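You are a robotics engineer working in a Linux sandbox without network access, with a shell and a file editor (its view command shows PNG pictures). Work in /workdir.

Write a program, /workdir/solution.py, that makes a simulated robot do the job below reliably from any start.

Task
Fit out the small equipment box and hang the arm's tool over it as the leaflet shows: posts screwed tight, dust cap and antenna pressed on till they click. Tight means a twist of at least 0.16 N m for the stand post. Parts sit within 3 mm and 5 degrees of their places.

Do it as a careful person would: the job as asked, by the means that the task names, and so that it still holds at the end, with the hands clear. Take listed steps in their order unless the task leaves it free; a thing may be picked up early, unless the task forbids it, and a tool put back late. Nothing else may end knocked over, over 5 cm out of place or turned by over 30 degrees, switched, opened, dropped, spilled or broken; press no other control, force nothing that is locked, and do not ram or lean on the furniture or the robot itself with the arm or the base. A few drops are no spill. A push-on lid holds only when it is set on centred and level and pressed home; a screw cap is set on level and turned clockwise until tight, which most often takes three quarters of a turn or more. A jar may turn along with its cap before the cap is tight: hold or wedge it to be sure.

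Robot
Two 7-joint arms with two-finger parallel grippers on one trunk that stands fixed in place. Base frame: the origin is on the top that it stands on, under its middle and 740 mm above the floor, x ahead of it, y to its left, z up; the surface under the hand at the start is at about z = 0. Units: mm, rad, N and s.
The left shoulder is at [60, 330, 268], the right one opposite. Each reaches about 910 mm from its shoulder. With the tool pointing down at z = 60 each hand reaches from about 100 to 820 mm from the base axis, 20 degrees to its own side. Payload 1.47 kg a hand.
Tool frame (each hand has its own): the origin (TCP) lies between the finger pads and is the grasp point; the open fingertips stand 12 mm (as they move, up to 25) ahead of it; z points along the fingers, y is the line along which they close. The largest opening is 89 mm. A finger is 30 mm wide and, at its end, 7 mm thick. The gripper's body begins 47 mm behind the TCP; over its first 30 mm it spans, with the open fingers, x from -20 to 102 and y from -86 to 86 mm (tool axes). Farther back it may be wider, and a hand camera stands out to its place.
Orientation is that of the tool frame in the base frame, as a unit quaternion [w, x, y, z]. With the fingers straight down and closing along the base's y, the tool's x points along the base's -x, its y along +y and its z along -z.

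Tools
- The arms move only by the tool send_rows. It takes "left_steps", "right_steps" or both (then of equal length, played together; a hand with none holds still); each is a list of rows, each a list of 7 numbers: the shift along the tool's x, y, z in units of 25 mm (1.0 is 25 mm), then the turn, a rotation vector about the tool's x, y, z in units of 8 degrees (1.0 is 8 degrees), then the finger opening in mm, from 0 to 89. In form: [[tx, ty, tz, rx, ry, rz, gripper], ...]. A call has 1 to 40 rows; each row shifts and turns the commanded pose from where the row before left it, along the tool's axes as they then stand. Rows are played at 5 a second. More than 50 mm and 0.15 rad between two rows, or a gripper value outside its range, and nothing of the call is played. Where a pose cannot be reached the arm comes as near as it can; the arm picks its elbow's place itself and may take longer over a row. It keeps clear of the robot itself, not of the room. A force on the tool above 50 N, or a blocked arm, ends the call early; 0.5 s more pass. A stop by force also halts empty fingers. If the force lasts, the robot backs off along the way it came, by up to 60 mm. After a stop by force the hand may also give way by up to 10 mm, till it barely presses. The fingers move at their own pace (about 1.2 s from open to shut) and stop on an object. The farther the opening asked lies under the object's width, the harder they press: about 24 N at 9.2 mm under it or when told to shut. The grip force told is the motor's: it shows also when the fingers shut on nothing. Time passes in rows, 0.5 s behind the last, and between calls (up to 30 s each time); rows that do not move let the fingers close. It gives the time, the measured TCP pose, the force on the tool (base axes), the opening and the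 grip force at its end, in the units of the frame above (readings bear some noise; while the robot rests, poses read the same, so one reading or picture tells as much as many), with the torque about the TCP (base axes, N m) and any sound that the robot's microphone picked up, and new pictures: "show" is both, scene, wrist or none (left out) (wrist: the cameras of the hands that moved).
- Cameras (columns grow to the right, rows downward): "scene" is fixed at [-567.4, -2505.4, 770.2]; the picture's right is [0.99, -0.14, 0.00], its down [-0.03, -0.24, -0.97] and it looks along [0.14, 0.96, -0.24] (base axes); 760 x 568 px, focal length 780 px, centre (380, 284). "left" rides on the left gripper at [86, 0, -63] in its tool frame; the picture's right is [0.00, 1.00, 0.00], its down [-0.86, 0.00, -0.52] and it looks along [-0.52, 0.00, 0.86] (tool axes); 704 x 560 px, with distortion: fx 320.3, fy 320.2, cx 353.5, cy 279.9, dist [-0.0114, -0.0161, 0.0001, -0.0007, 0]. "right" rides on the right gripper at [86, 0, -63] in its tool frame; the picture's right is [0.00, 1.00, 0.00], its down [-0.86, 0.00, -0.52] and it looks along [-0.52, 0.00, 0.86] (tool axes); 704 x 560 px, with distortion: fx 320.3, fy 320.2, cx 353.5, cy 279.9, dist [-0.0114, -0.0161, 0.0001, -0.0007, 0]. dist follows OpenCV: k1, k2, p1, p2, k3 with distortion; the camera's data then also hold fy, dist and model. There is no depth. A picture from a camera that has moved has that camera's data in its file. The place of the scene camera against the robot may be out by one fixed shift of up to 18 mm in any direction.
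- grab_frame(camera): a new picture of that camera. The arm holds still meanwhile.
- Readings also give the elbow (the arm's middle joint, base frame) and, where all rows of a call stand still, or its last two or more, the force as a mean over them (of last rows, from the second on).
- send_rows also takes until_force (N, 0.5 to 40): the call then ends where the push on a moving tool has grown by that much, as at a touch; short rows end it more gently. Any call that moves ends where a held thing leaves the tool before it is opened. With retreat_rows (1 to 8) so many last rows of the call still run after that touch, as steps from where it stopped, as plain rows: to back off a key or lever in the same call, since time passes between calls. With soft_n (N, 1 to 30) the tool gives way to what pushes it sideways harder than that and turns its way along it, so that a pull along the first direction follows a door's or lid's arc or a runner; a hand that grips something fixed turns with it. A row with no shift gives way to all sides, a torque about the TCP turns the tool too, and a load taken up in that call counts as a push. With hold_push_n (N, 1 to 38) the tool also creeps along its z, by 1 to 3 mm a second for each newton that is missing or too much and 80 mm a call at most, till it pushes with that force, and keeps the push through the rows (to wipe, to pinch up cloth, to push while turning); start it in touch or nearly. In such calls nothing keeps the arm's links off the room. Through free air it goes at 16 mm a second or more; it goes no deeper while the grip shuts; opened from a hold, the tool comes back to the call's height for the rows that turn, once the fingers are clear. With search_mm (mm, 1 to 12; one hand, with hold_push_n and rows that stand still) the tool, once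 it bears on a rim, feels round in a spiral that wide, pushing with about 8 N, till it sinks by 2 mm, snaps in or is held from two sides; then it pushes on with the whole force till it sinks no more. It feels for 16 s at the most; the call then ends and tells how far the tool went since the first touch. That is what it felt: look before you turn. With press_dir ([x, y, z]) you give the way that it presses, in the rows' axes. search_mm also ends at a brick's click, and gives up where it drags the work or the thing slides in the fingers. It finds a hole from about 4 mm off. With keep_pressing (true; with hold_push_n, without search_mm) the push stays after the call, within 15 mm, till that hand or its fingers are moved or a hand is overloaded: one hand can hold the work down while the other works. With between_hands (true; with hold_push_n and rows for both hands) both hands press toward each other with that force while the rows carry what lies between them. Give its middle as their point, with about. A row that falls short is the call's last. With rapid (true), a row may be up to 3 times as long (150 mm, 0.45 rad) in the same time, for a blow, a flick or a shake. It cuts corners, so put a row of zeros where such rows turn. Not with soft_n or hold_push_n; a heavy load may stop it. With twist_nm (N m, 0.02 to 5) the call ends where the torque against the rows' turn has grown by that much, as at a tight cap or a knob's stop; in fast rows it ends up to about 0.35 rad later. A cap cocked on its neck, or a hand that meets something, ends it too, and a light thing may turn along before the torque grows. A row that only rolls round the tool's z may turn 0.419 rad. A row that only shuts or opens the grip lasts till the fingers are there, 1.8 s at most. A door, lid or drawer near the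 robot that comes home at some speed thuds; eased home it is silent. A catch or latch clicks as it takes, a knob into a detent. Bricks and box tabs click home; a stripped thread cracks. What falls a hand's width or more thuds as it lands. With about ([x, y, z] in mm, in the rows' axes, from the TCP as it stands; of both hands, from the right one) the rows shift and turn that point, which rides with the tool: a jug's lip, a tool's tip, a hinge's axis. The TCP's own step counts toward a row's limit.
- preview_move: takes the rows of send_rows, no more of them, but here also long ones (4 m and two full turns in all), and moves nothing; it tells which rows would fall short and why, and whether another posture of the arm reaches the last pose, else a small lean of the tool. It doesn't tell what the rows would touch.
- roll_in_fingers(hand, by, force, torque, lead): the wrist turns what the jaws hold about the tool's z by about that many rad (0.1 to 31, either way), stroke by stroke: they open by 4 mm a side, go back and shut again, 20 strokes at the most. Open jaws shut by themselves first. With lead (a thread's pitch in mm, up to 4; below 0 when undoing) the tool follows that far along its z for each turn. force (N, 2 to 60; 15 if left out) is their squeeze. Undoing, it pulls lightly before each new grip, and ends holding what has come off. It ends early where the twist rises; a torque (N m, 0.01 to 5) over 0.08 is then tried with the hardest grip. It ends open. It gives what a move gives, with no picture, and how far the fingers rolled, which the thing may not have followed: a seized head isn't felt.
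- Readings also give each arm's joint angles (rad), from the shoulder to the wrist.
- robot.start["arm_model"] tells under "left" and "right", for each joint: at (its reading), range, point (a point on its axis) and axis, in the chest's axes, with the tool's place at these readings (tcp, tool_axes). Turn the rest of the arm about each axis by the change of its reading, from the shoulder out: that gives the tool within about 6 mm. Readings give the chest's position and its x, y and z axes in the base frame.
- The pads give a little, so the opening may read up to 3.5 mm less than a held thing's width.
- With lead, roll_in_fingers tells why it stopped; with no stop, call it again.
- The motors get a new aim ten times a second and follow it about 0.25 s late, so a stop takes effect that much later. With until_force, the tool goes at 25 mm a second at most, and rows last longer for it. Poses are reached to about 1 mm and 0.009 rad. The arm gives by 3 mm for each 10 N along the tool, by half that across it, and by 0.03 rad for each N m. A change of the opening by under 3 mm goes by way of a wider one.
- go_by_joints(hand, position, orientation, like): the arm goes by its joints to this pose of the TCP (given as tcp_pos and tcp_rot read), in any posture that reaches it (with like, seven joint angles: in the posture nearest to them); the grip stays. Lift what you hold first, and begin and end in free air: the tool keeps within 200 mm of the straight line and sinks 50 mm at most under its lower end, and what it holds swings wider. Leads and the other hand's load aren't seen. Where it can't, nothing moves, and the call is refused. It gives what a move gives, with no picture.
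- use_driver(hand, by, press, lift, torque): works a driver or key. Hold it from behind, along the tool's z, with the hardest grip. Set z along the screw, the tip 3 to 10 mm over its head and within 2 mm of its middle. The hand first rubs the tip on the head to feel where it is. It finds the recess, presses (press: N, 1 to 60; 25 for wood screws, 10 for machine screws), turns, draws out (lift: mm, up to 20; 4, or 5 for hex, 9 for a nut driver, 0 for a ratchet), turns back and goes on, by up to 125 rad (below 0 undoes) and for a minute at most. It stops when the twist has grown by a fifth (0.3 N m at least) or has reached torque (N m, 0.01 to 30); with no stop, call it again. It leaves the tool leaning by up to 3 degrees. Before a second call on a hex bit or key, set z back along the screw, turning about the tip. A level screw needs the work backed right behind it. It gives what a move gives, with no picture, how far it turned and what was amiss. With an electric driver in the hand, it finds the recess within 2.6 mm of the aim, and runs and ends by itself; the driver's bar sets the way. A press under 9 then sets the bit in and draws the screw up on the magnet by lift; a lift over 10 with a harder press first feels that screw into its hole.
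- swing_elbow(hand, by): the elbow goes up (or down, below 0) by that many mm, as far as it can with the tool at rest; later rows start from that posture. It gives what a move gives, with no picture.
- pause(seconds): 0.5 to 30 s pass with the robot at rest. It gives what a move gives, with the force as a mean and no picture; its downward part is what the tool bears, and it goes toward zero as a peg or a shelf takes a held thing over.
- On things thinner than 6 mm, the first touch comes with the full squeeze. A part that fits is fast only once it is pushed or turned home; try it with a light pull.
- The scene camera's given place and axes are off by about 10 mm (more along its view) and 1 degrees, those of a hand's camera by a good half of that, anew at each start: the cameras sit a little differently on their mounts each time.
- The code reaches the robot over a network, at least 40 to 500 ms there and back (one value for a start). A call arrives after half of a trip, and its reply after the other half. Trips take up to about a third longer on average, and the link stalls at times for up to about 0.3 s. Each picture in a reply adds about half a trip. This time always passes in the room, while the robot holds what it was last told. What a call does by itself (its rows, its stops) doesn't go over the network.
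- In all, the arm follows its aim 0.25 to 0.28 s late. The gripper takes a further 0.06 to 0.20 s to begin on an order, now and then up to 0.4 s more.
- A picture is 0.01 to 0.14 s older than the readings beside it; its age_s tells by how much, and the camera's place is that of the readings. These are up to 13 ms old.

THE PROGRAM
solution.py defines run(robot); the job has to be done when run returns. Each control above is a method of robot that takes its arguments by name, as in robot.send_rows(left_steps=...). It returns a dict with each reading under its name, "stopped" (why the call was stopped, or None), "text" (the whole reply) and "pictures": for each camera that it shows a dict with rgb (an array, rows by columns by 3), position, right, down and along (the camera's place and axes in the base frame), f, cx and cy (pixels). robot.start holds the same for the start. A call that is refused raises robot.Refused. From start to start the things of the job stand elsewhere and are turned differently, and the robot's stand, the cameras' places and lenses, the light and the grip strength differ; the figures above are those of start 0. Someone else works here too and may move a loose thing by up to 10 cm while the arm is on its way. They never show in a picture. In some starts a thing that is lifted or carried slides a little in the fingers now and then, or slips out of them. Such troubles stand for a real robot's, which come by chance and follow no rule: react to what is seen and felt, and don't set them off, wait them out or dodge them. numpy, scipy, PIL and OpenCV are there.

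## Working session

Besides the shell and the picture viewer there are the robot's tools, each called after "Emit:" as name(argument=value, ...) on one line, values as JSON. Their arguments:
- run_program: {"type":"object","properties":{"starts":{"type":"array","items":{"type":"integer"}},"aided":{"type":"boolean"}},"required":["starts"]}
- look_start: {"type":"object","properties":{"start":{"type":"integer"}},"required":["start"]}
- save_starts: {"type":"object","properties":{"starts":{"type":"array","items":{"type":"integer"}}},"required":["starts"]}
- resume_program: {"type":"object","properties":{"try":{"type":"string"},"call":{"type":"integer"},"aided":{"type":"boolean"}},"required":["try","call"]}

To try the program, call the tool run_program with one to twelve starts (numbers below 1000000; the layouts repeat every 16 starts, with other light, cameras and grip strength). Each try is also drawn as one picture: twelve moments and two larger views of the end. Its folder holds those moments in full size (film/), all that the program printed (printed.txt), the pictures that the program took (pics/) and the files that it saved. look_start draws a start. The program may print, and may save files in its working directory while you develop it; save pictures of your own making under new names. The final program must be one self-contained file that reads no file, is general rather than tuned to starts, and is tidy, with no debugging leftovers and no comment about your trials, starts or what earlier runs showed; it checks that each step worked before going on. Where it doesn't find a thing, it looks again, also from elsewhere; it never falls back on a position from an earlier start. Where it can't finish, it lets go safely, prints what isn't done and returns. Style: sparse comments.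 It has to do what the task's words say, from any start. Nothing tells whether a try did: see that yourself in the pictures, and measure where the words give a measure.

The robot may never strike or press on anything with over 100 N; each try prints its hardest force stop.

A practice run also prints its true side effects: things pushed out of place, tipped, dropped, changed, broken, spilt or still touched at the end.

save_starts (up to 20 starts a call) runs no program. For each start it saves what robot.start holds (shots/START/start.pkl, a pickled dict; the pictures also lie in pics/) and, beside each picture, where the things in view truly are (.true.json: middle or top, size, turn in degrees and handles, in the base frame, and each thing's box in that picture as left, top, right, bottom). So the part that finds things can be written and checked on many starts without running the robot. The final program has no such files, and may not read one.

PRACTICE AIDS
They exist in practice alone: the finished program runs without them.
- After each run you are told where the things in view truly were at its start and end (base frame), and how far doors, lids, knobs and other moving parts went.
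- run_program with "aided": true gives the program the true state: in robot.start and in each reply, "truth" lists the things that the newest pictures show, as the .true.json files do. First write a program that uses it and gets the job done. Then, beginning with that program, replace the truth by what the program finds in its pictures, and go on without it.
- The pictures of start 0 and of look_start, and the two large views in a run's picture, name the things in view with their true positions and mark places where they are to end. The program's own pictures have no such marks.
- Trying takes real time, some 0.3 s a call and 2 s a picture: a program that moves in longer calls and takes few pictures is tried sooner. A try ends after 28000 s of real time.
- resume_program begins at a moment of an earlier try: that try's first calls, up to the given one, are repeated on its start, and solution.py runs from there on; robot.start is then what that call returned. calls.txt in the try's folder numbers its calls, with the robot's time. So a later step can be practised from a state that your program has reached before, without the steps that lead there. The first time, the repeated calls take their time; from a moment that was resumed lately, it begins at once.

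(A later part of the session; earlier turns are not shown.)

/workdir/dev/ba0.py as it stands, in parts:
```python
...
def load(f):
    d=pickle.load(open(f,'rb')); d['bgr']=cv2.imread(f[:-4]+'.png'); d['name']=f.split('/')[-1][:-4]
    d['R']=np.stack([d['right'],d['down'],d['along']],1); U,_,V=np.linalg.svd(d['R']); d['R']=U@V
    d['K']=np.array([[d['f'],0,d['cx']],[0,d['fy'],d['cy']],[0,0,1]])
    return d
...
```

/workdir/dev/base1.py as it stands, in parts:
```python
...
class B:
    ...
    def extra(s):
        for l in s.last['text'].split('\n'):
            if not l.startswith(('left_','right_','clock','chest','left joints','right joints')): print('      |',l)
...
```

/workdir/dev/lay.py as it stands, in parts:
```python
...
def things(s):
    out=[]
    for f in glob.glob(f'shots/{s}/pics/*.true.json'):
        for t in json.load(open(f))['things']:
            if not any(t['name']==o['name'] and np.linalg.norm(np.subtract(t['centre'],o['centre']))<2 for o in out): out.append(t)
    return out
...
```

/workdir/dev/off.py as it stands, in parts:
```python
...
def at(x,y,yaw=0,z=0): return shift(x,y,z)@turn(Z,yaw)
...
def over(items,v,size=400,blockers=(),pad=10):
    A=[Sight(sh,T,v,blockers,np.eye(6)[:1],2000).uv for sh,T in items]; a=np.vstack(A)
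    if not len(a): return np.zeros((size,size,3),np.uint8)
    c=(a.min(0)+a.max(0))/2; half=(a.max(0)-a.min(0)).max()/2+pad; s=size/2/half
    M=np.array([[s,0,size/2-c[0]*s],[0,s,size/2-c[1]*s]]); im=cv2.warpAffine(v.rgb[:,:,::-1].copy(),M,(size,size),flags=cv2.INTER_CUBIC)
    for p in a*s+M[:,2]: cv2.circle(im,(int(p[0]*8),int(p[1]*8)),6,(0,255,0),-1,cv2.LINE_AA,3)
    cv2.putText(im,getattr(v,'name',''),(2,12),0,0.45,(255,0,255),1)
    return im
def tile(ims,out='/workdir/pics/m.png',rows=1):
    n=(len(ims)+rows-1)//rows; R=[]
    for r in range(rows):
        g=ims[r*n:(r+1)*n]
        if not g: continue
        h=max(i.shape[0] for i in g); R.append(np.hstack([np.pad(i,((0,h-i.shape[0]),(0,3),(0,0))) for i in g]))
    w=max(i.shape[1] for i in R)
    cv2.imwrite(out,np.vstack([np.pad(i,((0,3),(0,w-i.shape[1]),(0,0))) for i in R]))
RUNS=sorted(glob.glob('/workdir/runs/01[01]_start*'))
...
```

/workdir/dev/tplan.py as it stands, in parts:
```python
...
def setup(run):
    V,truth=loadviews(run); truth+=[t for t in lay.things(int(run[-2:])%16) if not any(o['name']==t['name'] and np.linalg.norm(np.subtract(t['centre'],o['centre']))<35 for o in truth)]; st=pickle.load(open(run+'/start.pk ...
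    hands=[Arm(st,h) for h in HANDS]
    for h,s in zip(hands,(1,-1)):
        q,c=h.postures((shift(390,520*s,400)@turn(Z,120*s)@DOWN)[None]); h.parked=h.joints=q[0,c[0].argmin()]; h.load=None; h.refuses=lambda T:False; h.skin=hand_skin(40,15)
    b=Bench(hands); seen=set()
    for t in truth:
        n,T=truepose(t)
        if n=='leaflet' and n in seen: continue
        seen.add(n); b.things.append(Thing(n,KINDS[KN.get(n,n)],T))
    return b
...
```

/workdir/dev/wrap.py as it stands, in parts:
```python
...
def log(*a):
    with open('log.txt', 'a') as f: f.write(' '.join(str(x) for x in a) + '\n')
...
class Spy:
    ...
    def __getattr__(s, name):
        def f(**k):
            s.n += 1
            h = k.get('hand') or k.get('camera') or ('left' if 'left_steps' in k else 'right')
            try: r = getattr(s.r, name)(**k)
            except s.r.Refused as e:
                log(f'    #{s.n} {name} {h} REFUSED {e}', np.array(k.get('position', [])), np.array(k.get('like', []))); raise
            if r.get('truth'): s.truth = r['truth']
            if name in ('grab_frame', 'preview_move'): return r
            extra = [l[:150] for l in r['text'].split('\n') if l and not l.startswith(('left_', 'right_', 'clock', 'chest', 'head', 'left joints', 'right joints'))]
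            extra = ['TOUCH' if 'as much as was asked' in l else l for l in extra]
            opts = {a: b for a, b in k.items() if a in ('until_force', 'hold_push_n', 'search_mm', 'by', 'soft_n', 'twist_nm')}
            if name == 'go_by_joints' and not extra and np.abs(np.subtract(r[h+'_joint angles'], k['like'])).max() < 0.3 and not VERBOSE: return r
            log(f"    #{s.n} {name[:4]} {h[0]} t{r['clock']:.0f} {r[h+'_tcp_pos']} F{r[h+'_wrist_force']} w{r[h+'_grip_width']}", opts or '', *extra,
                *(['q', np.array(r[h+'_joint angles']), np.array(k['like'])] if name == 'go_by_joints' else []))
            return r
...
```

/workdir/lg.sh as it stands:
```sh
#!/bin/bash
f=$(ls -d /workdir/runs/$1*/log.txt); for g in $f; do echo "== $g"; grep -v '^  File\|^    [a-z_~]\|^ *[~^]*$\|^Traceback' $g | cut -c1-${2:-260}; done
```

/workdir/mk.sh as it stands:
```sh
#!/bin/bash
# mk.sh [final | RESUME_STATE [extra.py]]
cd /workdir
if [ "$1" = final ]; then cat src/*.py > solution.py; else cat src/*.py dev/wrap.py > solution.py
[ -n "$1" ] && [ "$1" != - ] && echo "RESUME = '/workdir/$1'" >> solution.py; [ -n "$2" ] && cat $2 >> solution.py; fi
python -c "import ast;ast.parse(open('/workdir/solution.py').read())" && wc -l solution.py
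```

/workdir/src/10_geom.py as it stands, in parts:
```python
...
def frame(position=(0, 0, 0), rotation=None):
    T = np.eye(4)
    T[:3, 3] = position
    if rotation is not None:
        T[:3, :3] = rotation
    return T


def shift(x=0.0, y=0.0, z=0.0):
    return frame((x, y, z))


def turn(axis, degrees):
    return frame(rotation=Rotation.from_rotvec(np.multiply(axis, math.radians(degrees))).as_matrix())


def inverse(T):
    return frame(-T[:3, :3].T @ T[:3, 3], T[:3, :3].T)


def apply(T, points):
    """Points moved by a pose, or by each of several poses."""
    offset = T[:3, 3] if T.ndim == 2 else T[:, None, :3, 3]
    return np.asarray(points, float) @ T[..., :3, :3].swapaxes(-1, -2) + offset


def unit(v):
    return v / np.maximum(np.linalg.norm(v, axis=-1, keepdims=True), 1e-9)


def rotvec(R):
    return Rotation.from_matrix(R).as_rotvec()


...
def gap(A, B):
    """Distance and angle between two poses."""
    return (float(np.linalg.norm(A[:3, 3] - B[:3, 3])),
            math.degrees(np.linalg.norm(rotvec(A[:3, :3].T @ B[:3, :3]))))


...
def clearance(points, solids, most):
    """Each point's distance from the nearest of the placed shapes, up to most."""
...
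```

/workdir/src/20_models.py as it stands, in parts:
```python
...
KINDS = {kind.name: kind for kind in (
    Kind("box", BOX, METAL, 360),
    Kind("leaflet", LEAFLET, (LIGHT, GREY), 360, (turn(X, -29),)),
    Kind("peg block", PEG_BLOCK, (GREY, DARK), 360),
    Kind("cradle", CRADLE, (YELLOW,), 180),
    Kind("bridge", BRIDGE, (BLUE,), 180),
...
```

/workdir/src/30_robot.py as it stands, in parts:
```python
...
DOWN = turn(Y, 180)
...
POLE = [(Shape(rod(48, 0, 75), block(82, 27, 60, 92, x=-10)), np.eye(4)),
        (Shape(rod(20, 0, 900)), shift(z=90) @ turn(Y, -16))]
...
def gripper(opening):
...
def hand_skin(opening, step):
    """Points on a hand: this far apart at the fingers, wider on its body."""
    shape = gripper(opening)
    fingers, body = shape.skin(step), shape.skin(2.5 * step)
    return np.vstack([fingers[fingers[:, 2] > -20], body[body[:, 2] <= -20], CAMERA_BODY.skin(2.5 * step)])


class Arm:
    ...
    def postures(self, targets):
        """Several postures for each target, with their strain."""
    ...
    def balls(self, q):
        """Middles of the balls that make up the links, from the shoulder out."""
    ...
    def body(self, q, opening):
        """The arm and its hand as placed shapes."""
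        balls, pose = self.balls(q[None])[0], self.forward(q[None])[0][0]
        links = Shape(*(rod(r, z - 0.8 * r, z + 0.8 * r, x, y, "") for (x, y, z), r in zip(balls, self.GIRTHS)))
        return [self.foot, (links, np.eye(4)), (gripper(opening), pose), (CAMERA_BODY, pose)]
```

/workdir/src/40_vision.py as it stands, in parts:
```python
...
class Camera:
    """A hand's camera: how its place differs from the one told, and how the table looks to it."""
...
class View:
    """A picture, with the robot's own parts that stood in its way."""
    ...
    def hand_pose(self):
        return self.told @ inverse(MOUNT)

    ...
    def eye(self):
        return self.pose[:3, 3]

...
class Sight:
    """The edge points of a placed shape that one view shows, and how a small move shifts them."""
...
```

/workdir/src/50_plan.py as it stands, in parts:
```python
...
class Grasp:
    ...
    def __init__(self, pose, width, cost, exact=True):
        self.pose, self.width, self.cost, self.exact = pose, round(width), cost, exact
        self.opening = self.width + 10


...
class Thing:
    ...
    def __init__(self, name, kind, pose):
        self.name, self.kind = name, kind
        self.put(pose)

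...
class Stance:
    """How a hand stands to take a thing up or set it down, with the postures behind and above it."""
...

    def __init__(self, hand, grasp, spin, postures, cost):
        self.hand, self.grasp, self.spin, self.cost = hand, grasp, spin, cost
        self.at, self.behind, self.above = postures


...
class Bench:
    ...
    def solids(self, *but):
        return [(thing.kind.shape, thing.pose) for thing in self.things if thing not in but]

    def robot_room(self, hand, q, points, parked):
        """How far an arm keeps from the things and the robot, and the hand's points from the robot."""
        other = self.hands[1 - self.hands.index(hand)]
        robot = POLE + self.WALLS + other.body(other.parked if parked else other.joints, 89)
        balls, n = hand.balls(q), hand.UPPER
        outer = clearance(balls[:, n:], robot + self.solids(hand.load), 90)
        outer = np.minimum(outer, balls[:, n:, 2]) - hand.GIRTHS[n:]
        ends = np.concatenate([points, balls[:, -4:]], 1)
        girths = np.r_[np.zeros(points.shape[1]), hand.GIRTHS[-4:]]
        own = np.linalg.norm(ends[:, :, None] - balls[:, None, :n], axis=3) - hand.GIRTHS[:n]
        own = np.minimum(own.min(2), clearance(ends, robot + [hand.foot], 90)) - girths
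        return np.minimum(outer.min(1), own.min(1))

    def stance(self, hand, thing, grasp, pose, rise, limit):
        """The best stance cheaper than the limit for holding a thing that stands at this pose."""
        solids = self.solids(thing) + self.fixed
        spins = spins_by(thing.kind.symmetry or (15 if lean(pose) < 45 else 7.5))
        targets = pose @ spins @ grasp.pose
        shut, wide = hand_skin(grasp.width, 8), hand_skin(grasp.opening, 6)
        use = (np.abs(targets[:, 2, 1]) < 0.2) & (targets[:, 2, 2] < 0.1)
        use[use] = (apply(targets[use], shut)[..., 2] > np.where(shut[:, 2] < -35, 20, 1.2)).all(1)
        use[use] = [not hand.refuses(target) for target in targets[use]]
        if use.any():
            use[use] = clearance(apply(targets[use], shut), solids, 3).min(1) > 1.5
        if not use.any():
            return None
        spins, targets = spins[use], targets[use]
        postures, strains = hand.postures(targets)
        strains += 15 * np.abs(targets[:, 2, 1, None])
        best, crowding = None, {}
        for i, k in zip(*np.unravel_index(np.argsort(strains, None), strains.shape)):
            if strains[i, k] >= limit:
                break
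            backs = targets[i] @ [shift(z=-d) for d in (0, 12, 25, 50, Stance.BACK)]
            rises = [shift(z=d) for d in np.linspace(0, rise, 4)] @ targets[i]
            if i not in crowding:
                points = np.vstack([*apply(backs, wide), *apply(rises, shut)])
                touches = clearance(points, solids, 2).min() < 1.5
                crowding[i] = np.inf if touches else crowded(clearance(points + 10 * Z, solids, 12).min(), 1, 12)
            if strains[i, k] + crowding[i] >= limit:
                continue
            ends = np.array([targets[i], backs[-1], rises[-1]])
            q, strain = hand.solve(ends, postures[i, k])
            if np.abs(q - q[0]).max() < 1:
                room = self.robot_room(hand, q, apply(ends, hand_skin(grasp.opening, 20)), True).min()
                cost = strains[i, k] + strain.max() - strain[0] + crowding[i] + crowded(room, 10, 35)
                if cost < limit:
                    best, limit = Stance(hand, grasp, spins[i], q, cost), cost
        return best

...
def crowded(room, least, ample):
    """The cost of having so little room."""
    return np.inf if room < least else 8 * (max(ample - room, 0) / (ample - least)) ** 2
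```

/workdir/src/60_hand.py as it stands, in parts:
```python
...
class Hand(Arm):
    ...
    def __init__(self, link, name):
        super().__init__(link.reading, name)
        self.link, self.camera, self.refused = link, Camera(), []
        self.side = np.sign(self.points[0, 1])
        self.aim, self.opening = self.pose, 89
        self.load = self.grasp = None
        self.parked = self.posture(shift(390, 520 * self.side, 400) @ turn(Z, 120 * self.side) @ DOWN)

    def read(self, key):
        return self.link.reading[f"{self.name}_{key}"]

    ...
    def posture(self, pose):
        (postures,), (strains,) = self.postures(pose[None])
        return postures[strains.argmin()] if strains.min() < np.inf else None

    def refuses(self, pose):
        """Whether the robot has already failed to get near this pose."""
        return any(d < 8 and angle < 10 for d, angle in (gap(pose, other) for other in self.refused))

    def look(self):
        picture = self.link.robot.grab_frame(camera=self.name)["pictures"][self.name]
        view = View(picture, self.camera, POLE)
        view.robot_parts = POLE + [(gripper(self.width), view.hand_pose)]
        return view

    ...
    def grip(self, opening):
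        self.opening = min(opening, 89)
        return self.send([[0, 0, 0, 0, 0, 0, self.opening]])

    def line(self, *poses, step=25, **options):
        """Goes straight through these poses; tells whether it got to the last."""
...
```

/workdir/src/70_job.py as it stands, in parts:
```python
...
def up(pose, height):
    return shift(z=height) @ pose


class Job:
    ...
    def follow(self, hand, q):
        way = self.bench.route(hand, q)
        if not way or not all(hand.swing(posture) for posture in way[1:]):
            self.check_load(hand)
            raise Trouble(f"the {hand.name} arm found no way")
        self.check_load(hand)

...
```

```bash
cd /workdir; ./lg.sh 013
```

```text
== /workdir/runs/013_start1/log.txt
STEP 0 post after call #0
  plan post [ 347.3 -338.9   26. ] y-101.0 l0.0 right tilt 0 w26 cost 0.0+1.9+0.0 -> [396.   -4.8  70. ] q [-0.6 -0.6  0.6  2.8  0.4  0.9  0.1] [ 0.8  0.1  0.   2.1 -0.   0.9 -0. ] 1s
    #1 send r t76 [359.9, -218.9, 406.4] F[0.2, -0.3, -0.4] w36.5 
   look 001r #3 aim->cam [ 0.3  0.4 -0. ]/[-0.1 -0.1 -0.2] read->cam [0.1 0.3 0.6]
   refit post 0.53 by [-0.2  0.1  0. ]/[0. 0. 0.] TRUE-est [-0.1 -0.3  0.5] yaw -101.0 tilt 0
    #4 send r t84 [346.5, -339.1, 124.7] F[0.5, 0.4, -0.1] w36.5 {'until_force': 6}
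    #5 send r t86 [346.8, -339.2, 124.8] F[-0.1, 0.0, 0.3] w25.7 
    #6 send r t87 [346.6, -338.8, 184.5] F[-0.3, 0.4, -0.9] w0.0 
  TROUBLE the post slipped out of the fingers
    #7 send r t88 [346.4, -338.9, 184.7] F[0.0, 0.7, 0.6] w35.9 
    #8 send r t92 [347.9, -340.5, 245.2] F[0.7, 0.0, -0.5] w35.9 {'until_force': 6}
   look 002r #10 aim->cam [-0.2  0.   0.2]/[ 0.1  0.1 -0. ] read->cam [-0.1  0.1  0.4]
   look 003r #12 aim->cam [0.1 0.4 0.3]/[-0.1  0.1 -0.2] read->cam [-0.2  0.7  0.3]
   look 004r #14 aim->cam [-0.4  0.3  0.4]/[ 0.1  0.  -0.1] read->cam [-0.  -0.   0.4]
   look 005r #16 aim->cam [-0.4  0.5  0.2]/[ 0.  -0.  -0.1] read->cam [-0.   0.5 -0. ]
   refit post 0.57 by [-0.7  0.6  0. ]/[0. 0. 0.] TRUE-est [-0.4 -0.9  0.5] yaw -102.0 tilt 0
  hunted post [ 346.4 -338.1   26. ] y-101.0 l0.0 TRUE-est [-0.4 -0.9  0.5] yaw -102.0 tilt 0 1s
  plan post [ 346.4 -338.1   26. ] y-101.0 l0.0 right tilt 0 w26 cost 0.0+1.9+0.0 -> [396.   -4.8  70. ] q [-0.6 -0.6  0.6  2.8  0.4  0.9  0.1] [ 0.8  0.1  0.   2.1 -0.   0.9 -0. ] 1s
    #17 send r t104 [347.6, -337.8, 294.0] F[-0.9, 1.2, -0.5] w35.9 
   look 006r #19 aim->cam [ 0.1 -0.2  0.1]/[-0.1  0.   0. ] read->cam [-0.   0.2  0.4]
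   refit post 0.53 by [-0.1 -0.3  0. ]/[0. 0. 0.] TRUE-est [-0.3 -0.6  0.5] yaw -102.0 tilt 0
    #20 send r t112 [345.7, -337.7, 124.6] F[0.6, 0.4, -0.4] w35.9 {'until_force': 6}
    #21 send r t113 [345.8, -337.8, 124.5] F[-0.5, -0.4, 0.0] w25.5 
    #22 send r t115 [346.3, -338.3, 184.2] F[0.3, -0.4, -0.9] w25.5 
   look 007r #24 aim->cam [0.7 0.7 0.1]/[ 0.1  0.2 -0.2] read->cam [0.1 0.3 0.2]
   inhand 0.79 (nominal 0.59) tool-frame [-1.8  0.1  4.5]/[0.  1.6 0. ] TRUE-est [1.7 1.3 2. ] yaw -31.0 tilt 0
   refit box 0.72 by [-0.1  0.   0. ]/[ 0.  0. -0.] TRUE-est [ 0.1 -0.2  0. ] yaw -90.0 tilt 0
    #25 send r t120 [396.0, -3.9, 189.8] F[0.7, 0.6, -1.4] w25.5 {'until_force': 5}
   look 008r #26 aim->cam [-0.2  1.   0.6]/[-0.1  0.   0. ] read->cam [-0.2  0.1  0.6]
   inhand 0.74 (nominal 0.57) tool-frame [-1.6  0.1  4.3]/[-0.   1.5 -0. ] TRUE-est [2.3 2.  1.2] yaw -30.0 tilt 0
   refit box 0.71 by [-0.6 -0.1  0. ]/[ 0.  0. -0.] TRUE-est [ 0.6 -0.1  0. ] yaw -90.0 tilt 0
    #27 send r t122 [395.5, -5.3, 175.6] F[-0.1, -0.4, -2.3] w25.5 {'until_force': 5} TOUCH
    #28 roll r t187 [396.2, -4.4, 172.0] F[0.2, 0.6, -0.2] w39.0 {'by': 25} fingers rolled: 18.326 strokes: 7
    #29 send r t189 [396.4, -5.8, 253.0] F[0.1, -0.1, -0.1] w39.0 
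   look 009r #30 aim->cam [ 0.4 -0.2  1.7]/[-0.   0.1  0. ] read->cam [0.4 0.1 0.7]
   refit post 0.75 by [ 0.9  0.8 -0. ]/[0. 0. 0.] TRUE-est [-0.3 -1.   0.5] yaw 0.0 tilt 0
STEP 1 post after call #30
  plan post [ 332.2 -417.1   26. ] y-101.0 l0.0 right tilt 0 w26 cost 0.0+1.3+0.2 -> [ 395.4 -174.9   70. ] q [-0.3 -0.5  0.   2.8 -0.   0.8 -0.1] [ 0.4 -0.3  0.   2.5 -0.   0.9 -0.1] 0s
    #31 send r t191 [396.5, -5.9, 252.8] F[0.1, -0.3, -0.3] w36.4 
   look 010r #33 aim->cam [-0.3 -0.2 -0.2]/[-0.1 -0.1 -0.2] read->cam [0.3 0.2 0.5]
   refit post 0.53 by [-0.4 -0.2  0. ]/[0. 0. 0.] TRUE-est [ 0.2 -0.6  0.5] yaw -101.0 tilt 0
    #34 send r t199 [331.6, -417.8, 124.8] F[-0.4, 0.7, 0.6] w36.4 {'until_force': 6}
    #35 send r t201 [331.6, -417.7, 124.8] F[-0.3, -0.6, -1.3] w26.1 
    #36 send r t202 [332.1, -417.8, 186.1] F[-0.1, -0.1, -1.4] w26.1 
   look 011r #38 aim->cam [-0.1 -0.   0.2]/[-0.1 -0.2 -0. ] read->cam [-0.1  0.2 -0.1]
   inhand 0.70 (nominal 0.64) tool-frame [-2.7  0.   3.8]/[-0.  2.  0.] TRUE-est [2.9 1.3 3.1] yaw -55.0 tilt 1
   refit box 0.68 by [ 0.5 -0.1  0. ]/[ 0.  0. -0.] TRUE-est [0.1 0.  0. ] yaw -90.0 tilt 0
    #39 send r t208 [395.6, -175.0, 190.9] F[0.0, 0.0, -1.9] w26.1 {'until_force': 5}
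   look 012r #40 aim->cam [-0.   0.3  1.3]/[-0.1 -0.2 -0. ] read->cam [0.2 0.3 0.2]
   inhand 0.70 (nominal 0.65) tool-frame [-1.3  0.   2.1]/[-0.   1.3  0. ] TRUE-est [1.2 0.4 1.3] yaw -55.0 tilt 1
   refit box 0.67 by [-0.1 -0.1  0. ]/[0. 0. 0.] TRUE-est [0.2 0.1 0. ] yaw -90.0 tilt 0
    #41 send r t210 [395.5, -175.1, 174.4] F[-0.1, -0.1, -2.4] w26.1 {'until_force': 5} TOUCH
    #42 roll r t275 [396.1, -175.0, 169.9] F[0.2, -0.4, 1.1] w40.5 {'by': 25} fingers rolled: 18.675 strokes: 7
    #43 send r t277 [397.8, -174.7, 250.2] F[-0.5, 0.1, -0.3] w40.5 
   look 013r #44 aim->cam [0.6 0.4 0.7]/[ 0. -0.  0.] read->cam [-0.1  0.2  0.4]
   refit post 0.75 by [ 0.7  0.6 -0. ]/[0. 0. 0.] TRUE-est [-0.4 -0.5  0.5] yaw -36.0 tilt 0
STEP 2 round nest after call #44
  plan round nest [ 148.3 -175.7    0. ] y0.0 l0.0 left tilt 0 w50 cost 0.0+0.3+0.1 -> [309.8   7.9  70. ] q [1.4 0.4 0.  2.1 0.  0.6 2.2] [ 0.9  0.   0.   2.4 -0.   0.7  0.1] 1s
    #45 send l t280 [389.6, 520.0, 400.1] F[0.4, -0.3, -0.5] w60.3 
    #48 go_by_joints left REFUSED it found no way there; nothing moved [ 148.3 -175.7  189.6] [ 1.4  0.2  0.   1.9 -0.   1.   2.2]
  TROUBLE the left arm found no way
    #49 send l t289 [477.8, 133.7, 302.6] F[-0.3, -0.1, -0.1] w60.3 
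    #50 send l t292 [478.7, 134.2, 363.6] F[-0.2, 0.4, 0.5] w60.3 {'until_force': 6}
   look 014l #52 aim->cam [-0.2  0.4 -0.2]/[-0.1 -0.   0.1] read->cam [0.1 0.5 0. ]
   look 015l #54 aim->cam [-0.4 -0.2 -0.7]/[ 0.  -0.1  0.1] read->cam [ 0.  -0.1 -0.1]
   look 016l #56 aim->cam [-0.   0.3 -0.5]/[-0.2  0.1 -0. ] read->cam [-0.2  0.5 -0.6]
   look 017l #58 aim->cam [ 0.3  0.5 -0.7]/[ 0.1 -0.2  0.1] read->cam [ 0.   0.6 -0.3]
   refit round nest 0.76 by [0.1 0.3 0. ]/[0. 0. 0.] TRUE-est [-0.5 -0.6  0. ] yaw 56.0 tilt 0
  hunted round nest [ 148.5 -175.4    0. ] y0.0 l0.0 TRUE-est [-0.5 -0.6  0. ] yaw 56.0 tilt 0 1s
  plan round nest [ 148.5 -175.4    0. ] y0.0 l0.0 left tilt 0 w50 cost 0.0+0.3+0.1 -> [309.8   7.9  70. ] q [1.4 0.4 0.  2.1 0.  0.6 2.2] [ 0.9  0.   0.   2.4 -0.   0.7  0.1] 0s
    #59 send l t306 [219.2, -105.7, 276.6] F[-0.1, 0.3, -0.4] w60.3 
    #60 go_by_joints left REFUSED it found no way there; nothing moved [ 148.5 -175.4  109.6] [1.4 0.3 0.  2.  0.  0.8 2.2]
  TROUBLE the left arm found no way
    #61 send l t307 [219.2, -105.7, 276.6] F[0.3, 0.3, 0.7] w60.3 
    #62 send l t310 [218.4, -106.5, 337.6] F[0.7, 0.3, 0.5] w60.3 {'until_force': 6}
   look 018l #64 aim->cam [-0.3  1.  -0.8]/[ 0.1 -0.   0.2] read->cam [ 0.1  0.6 -0.3]
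   look 019l #66 aim->cam [-0.3  0.1 -0.1]/[ 0.1 -0.2 -0.1] read->cam [-0.   0.5 -0.2]
   look 020l #68 aim->cam [-0.2  0.2 -0.1]/[ 0.1 -0.3 -0.1] read->cam [-0.4  0.5 -0.6]
   look 021l #70 aim->cam [-0.2  0.6 -0.4]/[ 0.   0.1 -0.1] read->cam [-0.4  0.9 -0. ]
   refit round nest 0.74 by [-0.1  0.1  0. ]/[0. 0. 0.] TRUE-est [-0.4 -0.8  0. ] yaw 56.0 tilt 0
  hunted round nest [ 148.4 -175.2    0. ] y0.0 l0.0 TRUE-est [-0.4 -0.8  0. ] yaw 56.0 tilt 0 2s
  plan round nest [ 148.4 -175.2    0. ] y0.0 l0.0 left tilt 0 w50 cost 0.0+0.3+0.1 -> [309.8   7.9  70. ] q [1.4 0.4 0.  2.1 0.  0.6 2.2] [ 0.9  0.   0.   2.4 -0.   0.7  0.1] 1s
    #71 send l t327 [218.8, -105.1, 277.0] F[0.2, 0.4, -0.4] w60.3 
    #72 go_by_joints left REFUSED it found no way there; nothing moved [ 148.4 -175.2  109.6] [1.4 0.3 0.  2.  0.  0.8 2.2]
  TROUBLE the left arm found no way
    #73 send l t328 [218.8, -105.1, 277.0] F[0.0, 0.0, 0.2] w60.3 
    #74 send l t331 [220.1, -104.3, 338.0] F[0.2, 0.5, 0.2] w60.3 {'until_force': 6}
   look 022l #76 aim->cam [ 0.1  0.3 -0.5]/[-0.1  0.2 -0.1] read->cam [ 0.1  0.3 -0.4]
   look 023l #78 aim->cam [-0.1 -0.1 -0.2]/[-0.   0.   0.2] read->cam [ 0.3  0.4 -0.4]
   look 024l #80 aim->cam [ 0.4  0.6 -0.6]/[-0.2 -0.1  0.1] read->cam [ 0.1  1.1 -0.8]
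   look 025l #82 aim->cam [ 0.6  1.1 -0.7]/[-0.   0.   0.1] read->cam [ 0.   0.9 -0.6]
   refit round nest 0.75 by [0.  0.1 0. ]/[0. 0. 0.] TRUE-est [-0.4 -0.9  0. ] yaw 56.0 tilt 0
  hunted round nest [ 148.4 -175.1    0. ] y0.0 l0.0 TRUE-est [-0.4 -0.9  0. ] yaw 56.0 tilt 0 2s
  plan round nest [ 148.4 -175.1    0. ] y0.0 l0.0 left tilt 0 w50 cost 0.0+0.3+0.1 -> [309.8   7.9  70. ] q [1.4 0.4 0.  2.1 0.  0.6 2.2] [ 0.9  0.   0.   2.4 -0.   0.7  0.1] 0s
    #83 send l t348 [219.3, -104.8, 276.8] F[1.1, -0.6, 0.3] w60.3 
    #84 go_by_joints left REFUSED it found no way there; nothing moved [ 148.4 -175.1  109.6] [1.4 0.3 0.  2.  0.  0.8 2.2]
  TROUBLE the left arm found no way
    #85 send l t349 [219.3, -104.8, 276.8] F[0.4, 0.6, 0.3] w60.3 
    #86 send l t352 [218.3, -104.9, 337.0] F[0.8, -0.1, -0.9] w60.3 {'until_force': 6}
   look 026l #88 aim->cam [0.3 0.3 0.1]/[ 0.2 -0.1 -0.1] read->cam [ 0.   0.5 -0.3]
   look 027l #90 aim->cam [ 0.3  0.2 -0.5]/[ 0.2 -0.1 -0.2] read->cam [ 0.1  0.5 -0.3]
   look 028l #92 aim->cam [ 0.   0.5 -0.4]/[ 0.2 -0.1  0. ] read->cam [-0.1  0.7 -0.7]
   look 029l #94 aim->cam [-0.2  1.  -0.5]/[-0.   0.1  0.1] read->cam [-0.4  1.2 -0.4]
   refit round nest 0.75 by [ 0.  -0.2  0. ]/[0. 0. 0.] TRUE-est [-0.5 -0.7  0. ] yaw 56.0 tilt 0
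  hunted round nest [ 148.5 -175.3    0. ] y0.0 l0.0 TRUE-est [-0.5 -0.7  0. ] yaw 56.0 tilt 0 1s
  TROUBLE the round nest is not fitted
    Job(robot).work()
<run_path>.Trouble: the round nest is not fitted
END real 522s cpu 18s
```

```bash
cd /workdir && python - <<'E'
s=open('dev/wrap.py').read()
s=s.replace("            extra = ['TOUCH'","            if r['stopped'] and not any(r['stopped'][:40] in l for l in extra): extra.append('STOP:' + r['stopped'][:150])\n            extra = ['TOUCH'")
open('dev/wrap.py','w').write(s)
E
cat > dev/x1.py <<'E'

def rows_for(start, poses, g, step=50):
    rows, last = [], start
    for pose in poses:
        d = inverse(last) @ pose
        rows.append([*(d[:3,3]/25).tolist(), *(np.degrees(rotvec(d[:3,:3]))/8).tolist(), g]); last = pose
    return rows
def _run(robot):
    J = Job(robot); L, R = J.hands
    for h in J.hands: h.line(up(h.aim, max(410 - h.aim[2, 3], 0)), step=40)
    J.follow(R, R.parked); J.follow(L, L.parked); L.grip(50)
    out = []
    def probe(tag, stage, a, b, n=20):
        poses = stage + [frame(a[:3,3] + (b - a[:3,3]) * k / n, a[:3,:3]) for k in range(n + 1)]
        r = robot.preview_move(left_steps=rows_for(L.aim, poses, 50))
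        out.append((tag, a, b, len(stage), n, r['text'], {k: v for k, v in r.items() if k not in ('text', 'pictures')}))
    for yaw in (-60, -150, 30):
        J.follow(L, L.posture(shift(350, 50, 300) @ turn(Z, yaw) @ DOWN))
        Rm = turn(Z, yaw) @ DOWN
        for z in (30, 150, 300):
            probe(f'other {yaw} {z}', [], shift(260, -70, z) @ Rm, np.array([100, -278, z]))
            probe(f'pole {yaw} {z}', [], shift(260, 40, z) @ Rm, np.array([20, 0, z]))
            probe(f'own {yaw} {z}', [], shift(260, 150, z) @ Rm, np.array([100, 294, z]))
    pickle.dump((out, R.joints), open('probe.pk', 'wb'))
    for o in out[:3]: log(o[0], o[5][:900], o[6])
E
./mk.sh - dev/x1.py
```

```text
1515 solution.py
```

Emit:
run_program(starts=[1])

```text
start 1: the program ran to its end; ended at 25 s after 35 calls; force stops 0; side effects: none; picture: runs/014_start1/film.png
truly, at the start (base frame, mm): small round nest middle [148.0, -176.0, 27.0], turned 56.0 degrees; small oblong nest middle [363.0, -519.0, 27.0], turned 55.0 degrees; red lock pin middle [195.0, -249.0, 8.0], turned 88.0 degrees; red lock pin middle [494.0, -355.0, 8.0], turned 18.0 degrees; tool bridge middle [345.0, 152.0, 6.0], turned -2.0 degrees; gripper tool middle [73.0, 141.0, 65.0], turned -110.0 degrees; yellow dust cap middle [203.0, 232.0, 10.0], turned -68.0 degrees; stub antenna middle [290.0, -369.0, 77.0], turned -101.0 degrees; stand post middle [347.0, -339.0, 88.0], turned -101.0 degrees; stand post middle [332.0, -418.0, 88.0], turned -101.0 degrees; peg block middle [290.0, -369.0, 19.0], turned -101.0 degrees; small equipment box middle [360.0, -90.0, 50.0], turned -90.0 degrees; tool stand leaflet middle [609.0, -52.0, 133.0], turned -97.0 degrees; transit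 cradle middle [340.0, 270.0, 53.0], turned -90.0 degrees
truly, at the end (base frame, mm): small round nest middle [148.0, -176.0, 27.0], turned 56.0 degrees; small oblong nest middle [363.0, -519.0, 27.0], turned 55.0 degrees; red lock pin middle [195.0, -249.0, 8.0], turned 88.0 degrees; red lock pin middle [494.0, -355.0, 8.0], turned 18.0 degrees; tool bridge middle [345.0, 152.0, 6.0], turned -2.0 degrees; gripper tool middle [73.0, 141.0, 65.0], turned -110.0 degrees; yellow dust cap middle [203.0, 232.0, 10.0], turned -68.0 degrees; stub antenna middle [290.0, -369.0, 77.0], turned -101.0 degrees; stand post middle [347.0, -339.0, 88.0], turned -101.0 degrees; stand post middle [332.0, -418.0, 88.0], turned -101.0 degrees; small equipment box middle [360.0, -90.0, 50.0], turned -90.0 degrees; transit cradle middle [340.0, 270.0, 53.0], turned -90.0 degrees; tool stand leaflet middle [609.0, -52.0, 133.0], turned -97.0 degrees; peg block middle [290.0, -369.0, 19.0], turned -101.0 degrees
```

```bash
cd /workdir && ./lg.sh 014 1200; python - <<'E'
import pickle,re,numpy as np
out,q=pickle.load(open('/workdir/runs/014_start1/probe.pk','rb'))
for tag,a,b,ns,n,text,d in out: print(tag,text[:170].replace('\n',' | '))
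E
```

```text
== /workdir/runs/014_start1/log.txt
    #1 send l t1 [390.4, 38.6, 410.7] F[0.6, -0.1, 0.1] w88.8 
    #2 send r t2 [377.1, -268.9, 409.8] F[-0.2, 0.0, -0.5] w88.6 
    #5 send l t10 [390.0, 520.3, 399.7] F[-1.2, 0.8, -0.7] w49.7 
other -60 30 left hand would fall short: row 13, 14, 15, 16, 17, 18, 19, 20, 21 (row 13: the arm would meet the other arm; short by 6.0 mm and 0.0 rad; no clear posture reaches the last pose from here) {'stopped': None, 'left hand would fall short': 'row 13, 14, 15, 16, 17, 18, 19, 20, 21 (row 13: the arm would meet the other arm; short by 6.0 mm and 0.0 rad; no clear posture reaches the last pose from here)'}
pole -60 30 left hand would fall short: row 16, 17, 18, 19, 20, 21 (row 16: the arm would meet the robot's body; short by 15.0 mm and 0.0 rad; no clear posture reaches the last pose from here) {'stopped': None, 'left hand would fall short': "row 16, 17, 18, 19, 20, 21 (row 16: the arm would meet the robot's body; short by 15.0 mm and 0.0 rad; no clear posture reaches the last pose from here)"}
own -60 30 left hand would fall short: row 8, 9, 10, 11, 12, 13, 14, 15, 16, 17, 18, 19, 20, 21 (row 8: joint 4, 7 at its end (1 is at the shoulder); short by 11.0 mm and 0.0 rad; no clear posture reaches the last pose from here) {'stopped': None, 'left hand would fall short': 'row 8, 9, 10, 11, 12, 13, 14, 15, 16, 17, 18, 19, 20, 21 (row 8: joint 4, 7 at its end (1 is at the shoulder); short by 11.0 mm and 0.0 rad; no clear posture reaches the last pose from here)'}
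END real 50s cpu 2s
other -60 30 left hand would fall short: row 13, 14, 15, 16, 17, 18, 19, 20, 21 (row 13: the arm would meet the other arm; short by 6.0 mm and 0.0 rad; no clear posture reaches the la
pole -60 30 left hand would fall short: row 16, 17, 18, 19, 20, 21 (row 16: the arm would meet the robot's body; short by 15.0 mm and 0.0 rad; no clear posture reaches the last pose 
own -60 30 left hand would fall short: row 8, 9, 10, 11, 12, 13, 14, 15, 16, 17, 18, 19, 20, 21 (row 8: joint 4, 7 at its end (1 is at the shoulder); short by 11.0 mm and 0.0 rad; n
other -60 150 left hand would fall short: row 13, 14, 15, 16, 17, 18, 19, 20, 21 (row 13: the arm would meet the other arm; short by 12.0 mm and 0.0 rad; no clear posture reaches the l
pole -60 150 left hand would fall short: row 19, 20, 21 (row 19: the arm would meet the robot's body; short by 5.0 mm and 0.0 rad; no clear posture reaches the last pose from here)
own -60 150 left hand would fall short: row 12, 13, 14, 15, 16, 17, 18, 19, 20, 21 (row 12: the arm would meet the robot's body; short by 11.0 mm and 0.0 rad; no clear posture reache
other -60 300 left hand would fall short: row 12, 13, 14, 15, 16, 17, 18, 19, 20, 21 (row 12: the arm would meet the other arm; short by 15.0 mm and 0.0 rad; no clear posture reaches t
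pole -60 300 every row is in reach
own -60 300 left hand would fall short: row 19, 20, 21 (row 19: the arm would meet the robot's body; short by 11.0 mm and 0.0 rad; no clear posture reaches the last pose from here)
other -150 30 left hand would fall short: row 13, 14, 15, 16, 17, 18, 19, 20, 21 (row 13: the arm would meet the other arm; short by 3.0 mm and 0.0 rad; no clear posture reaches the la
pole -150 30 left hand would fall short: row 17, 18, 19, 20, 21 (row 17: the arm would meet the robot's body; short by 8.0 mm and 0.0 rad; no clear posture reaches the last pose from 
own -150 30 left hand would fall short: row 11, 12, 13, 14, 15, 16, 17, 18, 19, 20, 21 (row 11: joint 4 at its end (1 is at the shoulder); short by 12.0 mm and 0.0 rad; no clear post
other -150 150 left hand would fall short: row 12, 13, 14, 15, 16, 17, 18, 19, 20, 21 (row 12: the arm would meet the other arm; short by 10.0 mm and 0.0 rad; no clear posture reaches t
pole -150 150 left hand would fall short: row 20, 21 (row 20: the arm would meet the robot's body; short by 7.0 mm and 0.0 rad; no clear posture reaches the last pose from here)
own -150 150 left hand would fall short: row 14, 15, 16, 17, 18, 19, 20, 21 (row 14: the arm would meet the robot's body; short by 10.0 mm and 0.0 rad; no clear posture reaches the la
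other -150 300 left hand would fall short: row 13, 14, 15, 16, 17, 18, 19, 20, 21 (row 13: the arm would meet the other arm; short by 3.0 mm and 0.0 rad; no clear posture reaches the la
pole -150 300 every row is in reach
own -150 300 left hand would fall short: row 17, 18, 19, 20, 21 (row 17: the arm would meet the robot's body; short by 10.0 mm and 0.0 rad; no clear posture reaches the last pose from
other 30 30 left hand would fall short: row 13, 14, 15, 16, 17, 18, 19, 20, 21 (row 13: the arm would meet the other arm; short by 3.0 mm and 0.0 rad; no clear posture reaches the la
pole 30 30 left hand would fall short: row 14, 15, 16, 17, 18, 19, 20, 21 (row 14: the arm would meet the robot's body; short by 10.0 mm and 0.0 rad; no clear posture reaches the la
own 30 30 left hand would fall short: row 11, 12, 13, 14, 15, 16, 17, 18, 19, 20, 21 (row 11: joint 4 at its end (1 is at the shoulder); short by 12.0 mm and 0.0 rad; no clear post
other 30 150 left hand would fall short: row 9, 10, 11, 12, 13, 14, 15, 16, 17, 18, 19, 20, 21 (row 9: the arm would meet the other arm; short by 9.0 mm and 0.0 rad; no clear posture 
pole 30 150 left hand would fall short: row 21 (row 21: the arm would meet the robot's body; short by 10.0 mm and 0.0 rad; no clear posture reaches the last pose from here)
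own 30 150 left hand would fall short: row 14, 15, 16, 17, 18, 19, 20, 21 (row 14: the arm would meet the robot's body; short by 10.0 mm and 0.0 rad; no clear posture reaches the la
other 30 300 left hand would fall short: row 9, 10, 11, 12, 13, 14, 15, 16, 17, 18, 19, 20, 21 (row 9: the arm would meet the other arm; short by 3.0 mm and 0.0 rad; no clear posture 
pole 30 300 every row is in reach
own 30 300 left hand would fall short: row 17, 18, 19, 20, 21 (row 17: the arm would meet the robot's body; short by 10.0 mm and 0.0 rad; no clear posture reaches the last pose from
```

```bash
cd /workdir && cat > /tmp/a.py <<'E'
__name__='x'
exec(open('/workdir/dev/tplan.py').read())
import re
b=setup(RUNS[1]); b.things=[]; L,R=b.hands
out,qr=pickle.load(open('/workdir/runs/014_start1/probe.pk','rb'))
for tag,a,e,ns,n,text,d in out:
    m=re.search(r'\(row (\d+): ([^;]*); short by ([\d.]+)',text)
    if not m: continue
    k=int(m[1])-1; d=e-a[:3,3]; p=a[:3,3]+d*k/n-unit(d)*float(m[3]); T=frame(p,a[:3,:3])
    (Q,),(c,)=L.postures(T[None]); q=Q[0]; 
    pts=apply(T[None],hand_skin(50,15)); balls=L.balls(q[None]); ob=R.body(qr,89)
    f=lambda S:(clearance(pts,S,200).min().round(),(clearance(balls[:,5:],S,200)-L.GIRTHS[5:]).min().round())
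    own=(np.linalg.norm(pts[0][:,None]-balls[0,None,:5],axis=2)-52).min().round(),(np.linalg.norm(balls[0,-4:,None]-balls[0,None,:5],axis=2)-96).min().round()
    print(tag,m[2][-18:],p.round(),'r',np.linalg.norm(p[:2]-{'ot':(60,-330),'po':(0,0),'ow':(60,330)}[tag[:2]]).round(),'q',q.round(1),*([('foot',f(ob[:1])),('links',f(ob[1:2]))] if tag[1]=='t' else [f(POLE)] if tag[0]=='p' else [f([L.foot]),own]))
E
python /tmp/a.py | sed 's/np.float64//g'
```

```text
other -60 30 meet the other arm [ 168. -190.   30.] r 177.0 q [ 1.4  0.5  0.   2.  -0.   0.7 -2.8] ('foot', ((64.0), (85.0))) ('links', ((52.0), (31.0)))
pole -60 30 t the robot's body [95. 12. 30.] r 96.0 q [ 1.5 -0.   0.   2.8 -0.   0.4 -2.7] ((-15.0), (66.0))
own -60 30 s at the shoulder) [212. 193.  30.] r 205.0 q [ 0.7 -0.5  0.   3.2 -0.   0.4  2.8] ((45.0), (17.0)) ((94.0), (34.0))
other -60 150 meet the other arm [ 171. -185.  150.] r 183.0 q [ 1.4  0.3  0.   1.9 -0.   0.9 -2.8] ('foot', ((70.0), (99.0))) ('links', ((16.0), (46.0)))
pole -60 150 t the robot's body [ 49.   5. 150.] r 49.0 q [ 1.6 -0.4  0.   2.7 -0.   0.9 -2.6] ((-0.0), (54.0))
own -60 150 t the robot's body [180. 222. 150.] r 162.0 q [ 0.7 -1.3  0.   3.1 -0.   1.3  2.8] ((2.0), (63.0)) ((8.0), (59.0))
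other -60 300 meet the other arm [ 181. -173.  300.] r 199.0 q [ 1.3  0.1  0.   1.7 -0.   1.3 -2.9] ('foot', ((91.0), (148.0))) ('links', ((38.0), (74.0)))
own -60 300 t the robot's body [124. 272. 300.] r 86.0 q [ 0.7 -1.4  0.   2.7 -0.   1.9  2.8] ((19.0), (148.0)) ((14.0), (155.0))
other -150 30 meet the other arm [ 166. -192.   30.] r 174.0 q [ 1.4  0.5  0.   2.  -0.   0.7  1.9] ('foot', ((84.0), (82.0))) ('links', ((56.0), (28.0)))
pole -150 30 t the robot's body [76.  9. 30.] r 76.0 q [ 1.5 -0.   0.   2.8 -0.   0.4  2. ] ((-13.0), (47.0))
own -150 30 s at the shoulder) [189. 214.  30.] r 173.0 q [ 0.7 -0.7  0.   3.3 -0.   0.6  1.3] ((60.0), (-13.0)) ((102.0), (3.0))
other -150 150 meet the other arm [ 178. -176.  150.] r 194.0 q [ 1.3  0.2  0.   2.  -0.   0.9  1.9] ('foot', ((103.0), (109.0))) ('links', ((51.0), (56.0)))
pole -150 150 t the robot's body [ 39.   3. 150.] r 39.0 q [ 1.6 -0.4  0.   2.7 -0.   0.9  2.2] ((9.0), (45.0))
own -150 150 t the robot's body [163. 237. 150.] r 139.0 q [ 0.7 -1.5  0.   3.1 -0.   1.5  1.3] ((26.0), (56.0)) ((34.0), (48.0))
other -150 300 meet the other arm [ 166. -192.  300.] r 174.0 q [ 1.4  0.2  0.   1.6 -0.   1.3  1.9] ('foot', ((100.0), (148.0))) ('links', ((51.0), (50.0)))
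own -150 300 t the robot's body [139. 259. 300.] r 107.0 q [ 0.7 -1.4  0.   2.7 -0.   1.9  1.3] ((17.0), (148.0)) ((29.0), (163.0))
other 30 30 meet the other arm [ 166. -192.   30.] r 174.0 q [ 1.4  0.5  0.   2.  -0.   0.7 -1.2] ('foot', ((18.0), (82.0))) ('links', ((47.0), (28.0)))
pole 30 30 t the robot's body [114.  16.  30.] r 115.0 q [ 1.4 -0.   0.   2.8 -0.   0.4 -1.2] ((-10.0), (79.0))
own 30 30 s at the shoulder) [189. 214.  30.] r 173.0 q [ 0.7 -0.7  0.   3.3 -0.   0.6 -1.9] ((60.0), (-13.0)) ((102.0), (3.0))
other 30 150 meet the other arm [ 201. -146.  150.] r 232.0 q [ 1.3  0.2  0.   2.1 -0.   0.9 -1.3] ('foot', ((74.0), (146.0))) ('links', ((20.0), (92.0)))
pole 30 150 t the robot's body [ 30.   2. 150.] r 30.0 q [ 1.7 -0.4  0.   2.6 -0.   0.9 -1. ] ((-5.0), (36.0))
own 30 150 t the robot's body [163. 237. 150.] r 139.0 q [ 0.7 -1.5  0.   3.1 -0.   1.5 -1.9] ((26.0), (56.0)) ((34.0), (48.0))
other 30 300 meet the other arm [ 198. -151.  300.] r 226.0 q [ 1.3  0.1  0.   1.7 -0.   1.3 -1.3] ('foot', ((86.0), (148.0))) ('links', ((45.0), (101.0)))
own 30 300 t the robot's body [139. 259. 300.] r 107.0 q [ 0.7 -1.4  0.   2.7 -0.   1.9 -1.9] ((17.0), (148.0)) ((29.0), (163.0))
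```

```bash
cd /workdir && python - <<'E'
s=open('src/50_plan.py').read()
a=s.index("    def robot_room"); b=s.index("    def stance")
s=s[:a]+'''    def robot_room(self, hand, q, points, parked):
        """How far an arm keeps from the things, and it and the hand's points from where the robot won't go."""
        other = self.hands[1 - self.hands.index(hand)]
        balls, n = hand.balls(q), hand.UPPER
        upper, lower = balls[:, :n], balls[:, n:]
        arm = np.minimum(clearance(lower, self.solids(hand.load), 90), lower[..., 2]) - hand.GIRTHS[n:]
        points = np.concatenate([points, lower], 1)
        girths = np.r_[np.zeros(points.shape[1] - len(arm[0])), hand.GIRTHS[n:]]
        own = (np.linalg.norm(points[:, :, None] - upper[:, None], axis=3) - hand.GIRTHS[:n]).min(2)
        own = np.minimum(own, clearance(points, [hand.foot], 110)) - 12
        own[:, -len(arm[0]):-4] = np.inf
        apart = clearance(points, other.body(other.parked if parked else other.joints, 89), 140) - 48
        robot = np.minimum(np.minimum(own, apart), clearance(points, POLE + self.WALLS, 90)) - girths
        return np.minimum(arm.min(1), robot.min(1))

'''+s[b:]
s=s.replace('''        use[use] = [not hand.refuses(target) for target in targets[use]]
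''','')
s=s.replace("strains += 15 * np.abs(targets[:, 2, 1, None])","strains += np.array([[15 * abs(target[2, 1]) + hand.doubt(target)] for target in targets])")
s=s.replace("crowded(room, 10, 35)","crowded(room, 6, 30)")
s=s.replace('''    def __init__(self, hand, grasp, spin, postures, cost):
        self.hand, self.grasp, self.spin, self.cost = hand, grasp, spin, cost
''','''    def __init__(self, hand, grasp, spin, pose, postures, cost):
        self.hand, self.grasp, self.spin, self.pose, self.cost = hand, grasp, spin, pose, cost
''').replace("Stance(hand, grasp, spins[i], q, cost)","Stance(hand, grasp, spins[i], targets[i], q, cost)")
open('src/50_plan.py','w').write(s)
s=open('src/60_hand.py').read()
a=s.index("    def refuses"); b=s.index("    def look")
s=s[:a]+'''    def doubt(self, pose):
        """A cost for poses near those that this hand has failed at."""
        gaps = (gap(pose, other) for other in self.failed)
        return sum(3 + 20 * (angle < 20) for distance, angle in gaps if distance < 40)

'''+s[b:]
s=s.replace("self.refused = link","self.failed = link")
open('src/60_hand.py','w').write(s)
s=open('dev/tplan.py').read()
s=s.replace("h.refuses=lambda T:False","h.doubt=lambda T:0")
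open('dev/tplan.py','w').write(s)
E
cat >> dev/off.py <<'E'
def loadv(f):
    f=glob.glob(f if f.endswith('.pk') else f+'*.pk')[0]
    d=pickle.load(open(f,'rb')); c=Camera(); c.fix,c.wood=d['fix'],d['wood']; T=d['told']
    v=View(dict(right=T[:3,0],down=T[:3,1],along=T[:3,2],position=T[:3,3],f=d['focal'][0],fy=d['focal'][1],cx=d['centre'][0]+.5,cy=d['centre'][1]+.5,dist=d['dist'],rgb=cv2.imread(f[:-3]+'.png')[:,:,::-1]),c,POLE)
    v.robot_parts=POLE+[(gripper(d['width']),v.hand_pose)]; v.d=d; v.name=f.split('/')[-1][1:-3]
    v.things=[(KINDS[n].shape,P) for n,P,b in d['things']]; v.names=[n for n,P,b in d['things']]
    if d['load'] is not None: v.held=(KINDS[d['things'][d['load']][0]].shape,v.hand_pose@inverse(d['grasp'])); v.things[d['load']]=v.held
    return v
def full(v,items=None,s=1.0):
    im=cv2.resize(v.rgb[:,:,::-1].copy(),None,fx=s,fy=s,interpolation=cv2.INTER_CUBIC)
    for it in (v.things if items is None else items):
        for p in (Sight(*it,v,[o for o in v.things if o[0] is not it[0]],np.eye(6)[:1],2000).uv+.5)*s-.5: cv2.circle(im,(int(p[0]*8),int(p[1]*8)),5,(0,255,0),-1,cv2.LINE_AA,3)
    cv2.putText(im,v.name,(2,14),0,0.5,(255,0,255),1); return im
E
cat > /tmp/a.py <<'E'
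exec(open('/workdir/dev/off.py').read())
tile([over([v.held],v,560,pad=25) for v in map(loadv,['runs/013_start1/v007','runs/013_start1/v012'])]+[full(loadv('runs/013_start1/v012'))])
E
python /tmp/a.py
```

```text
(no output)
```

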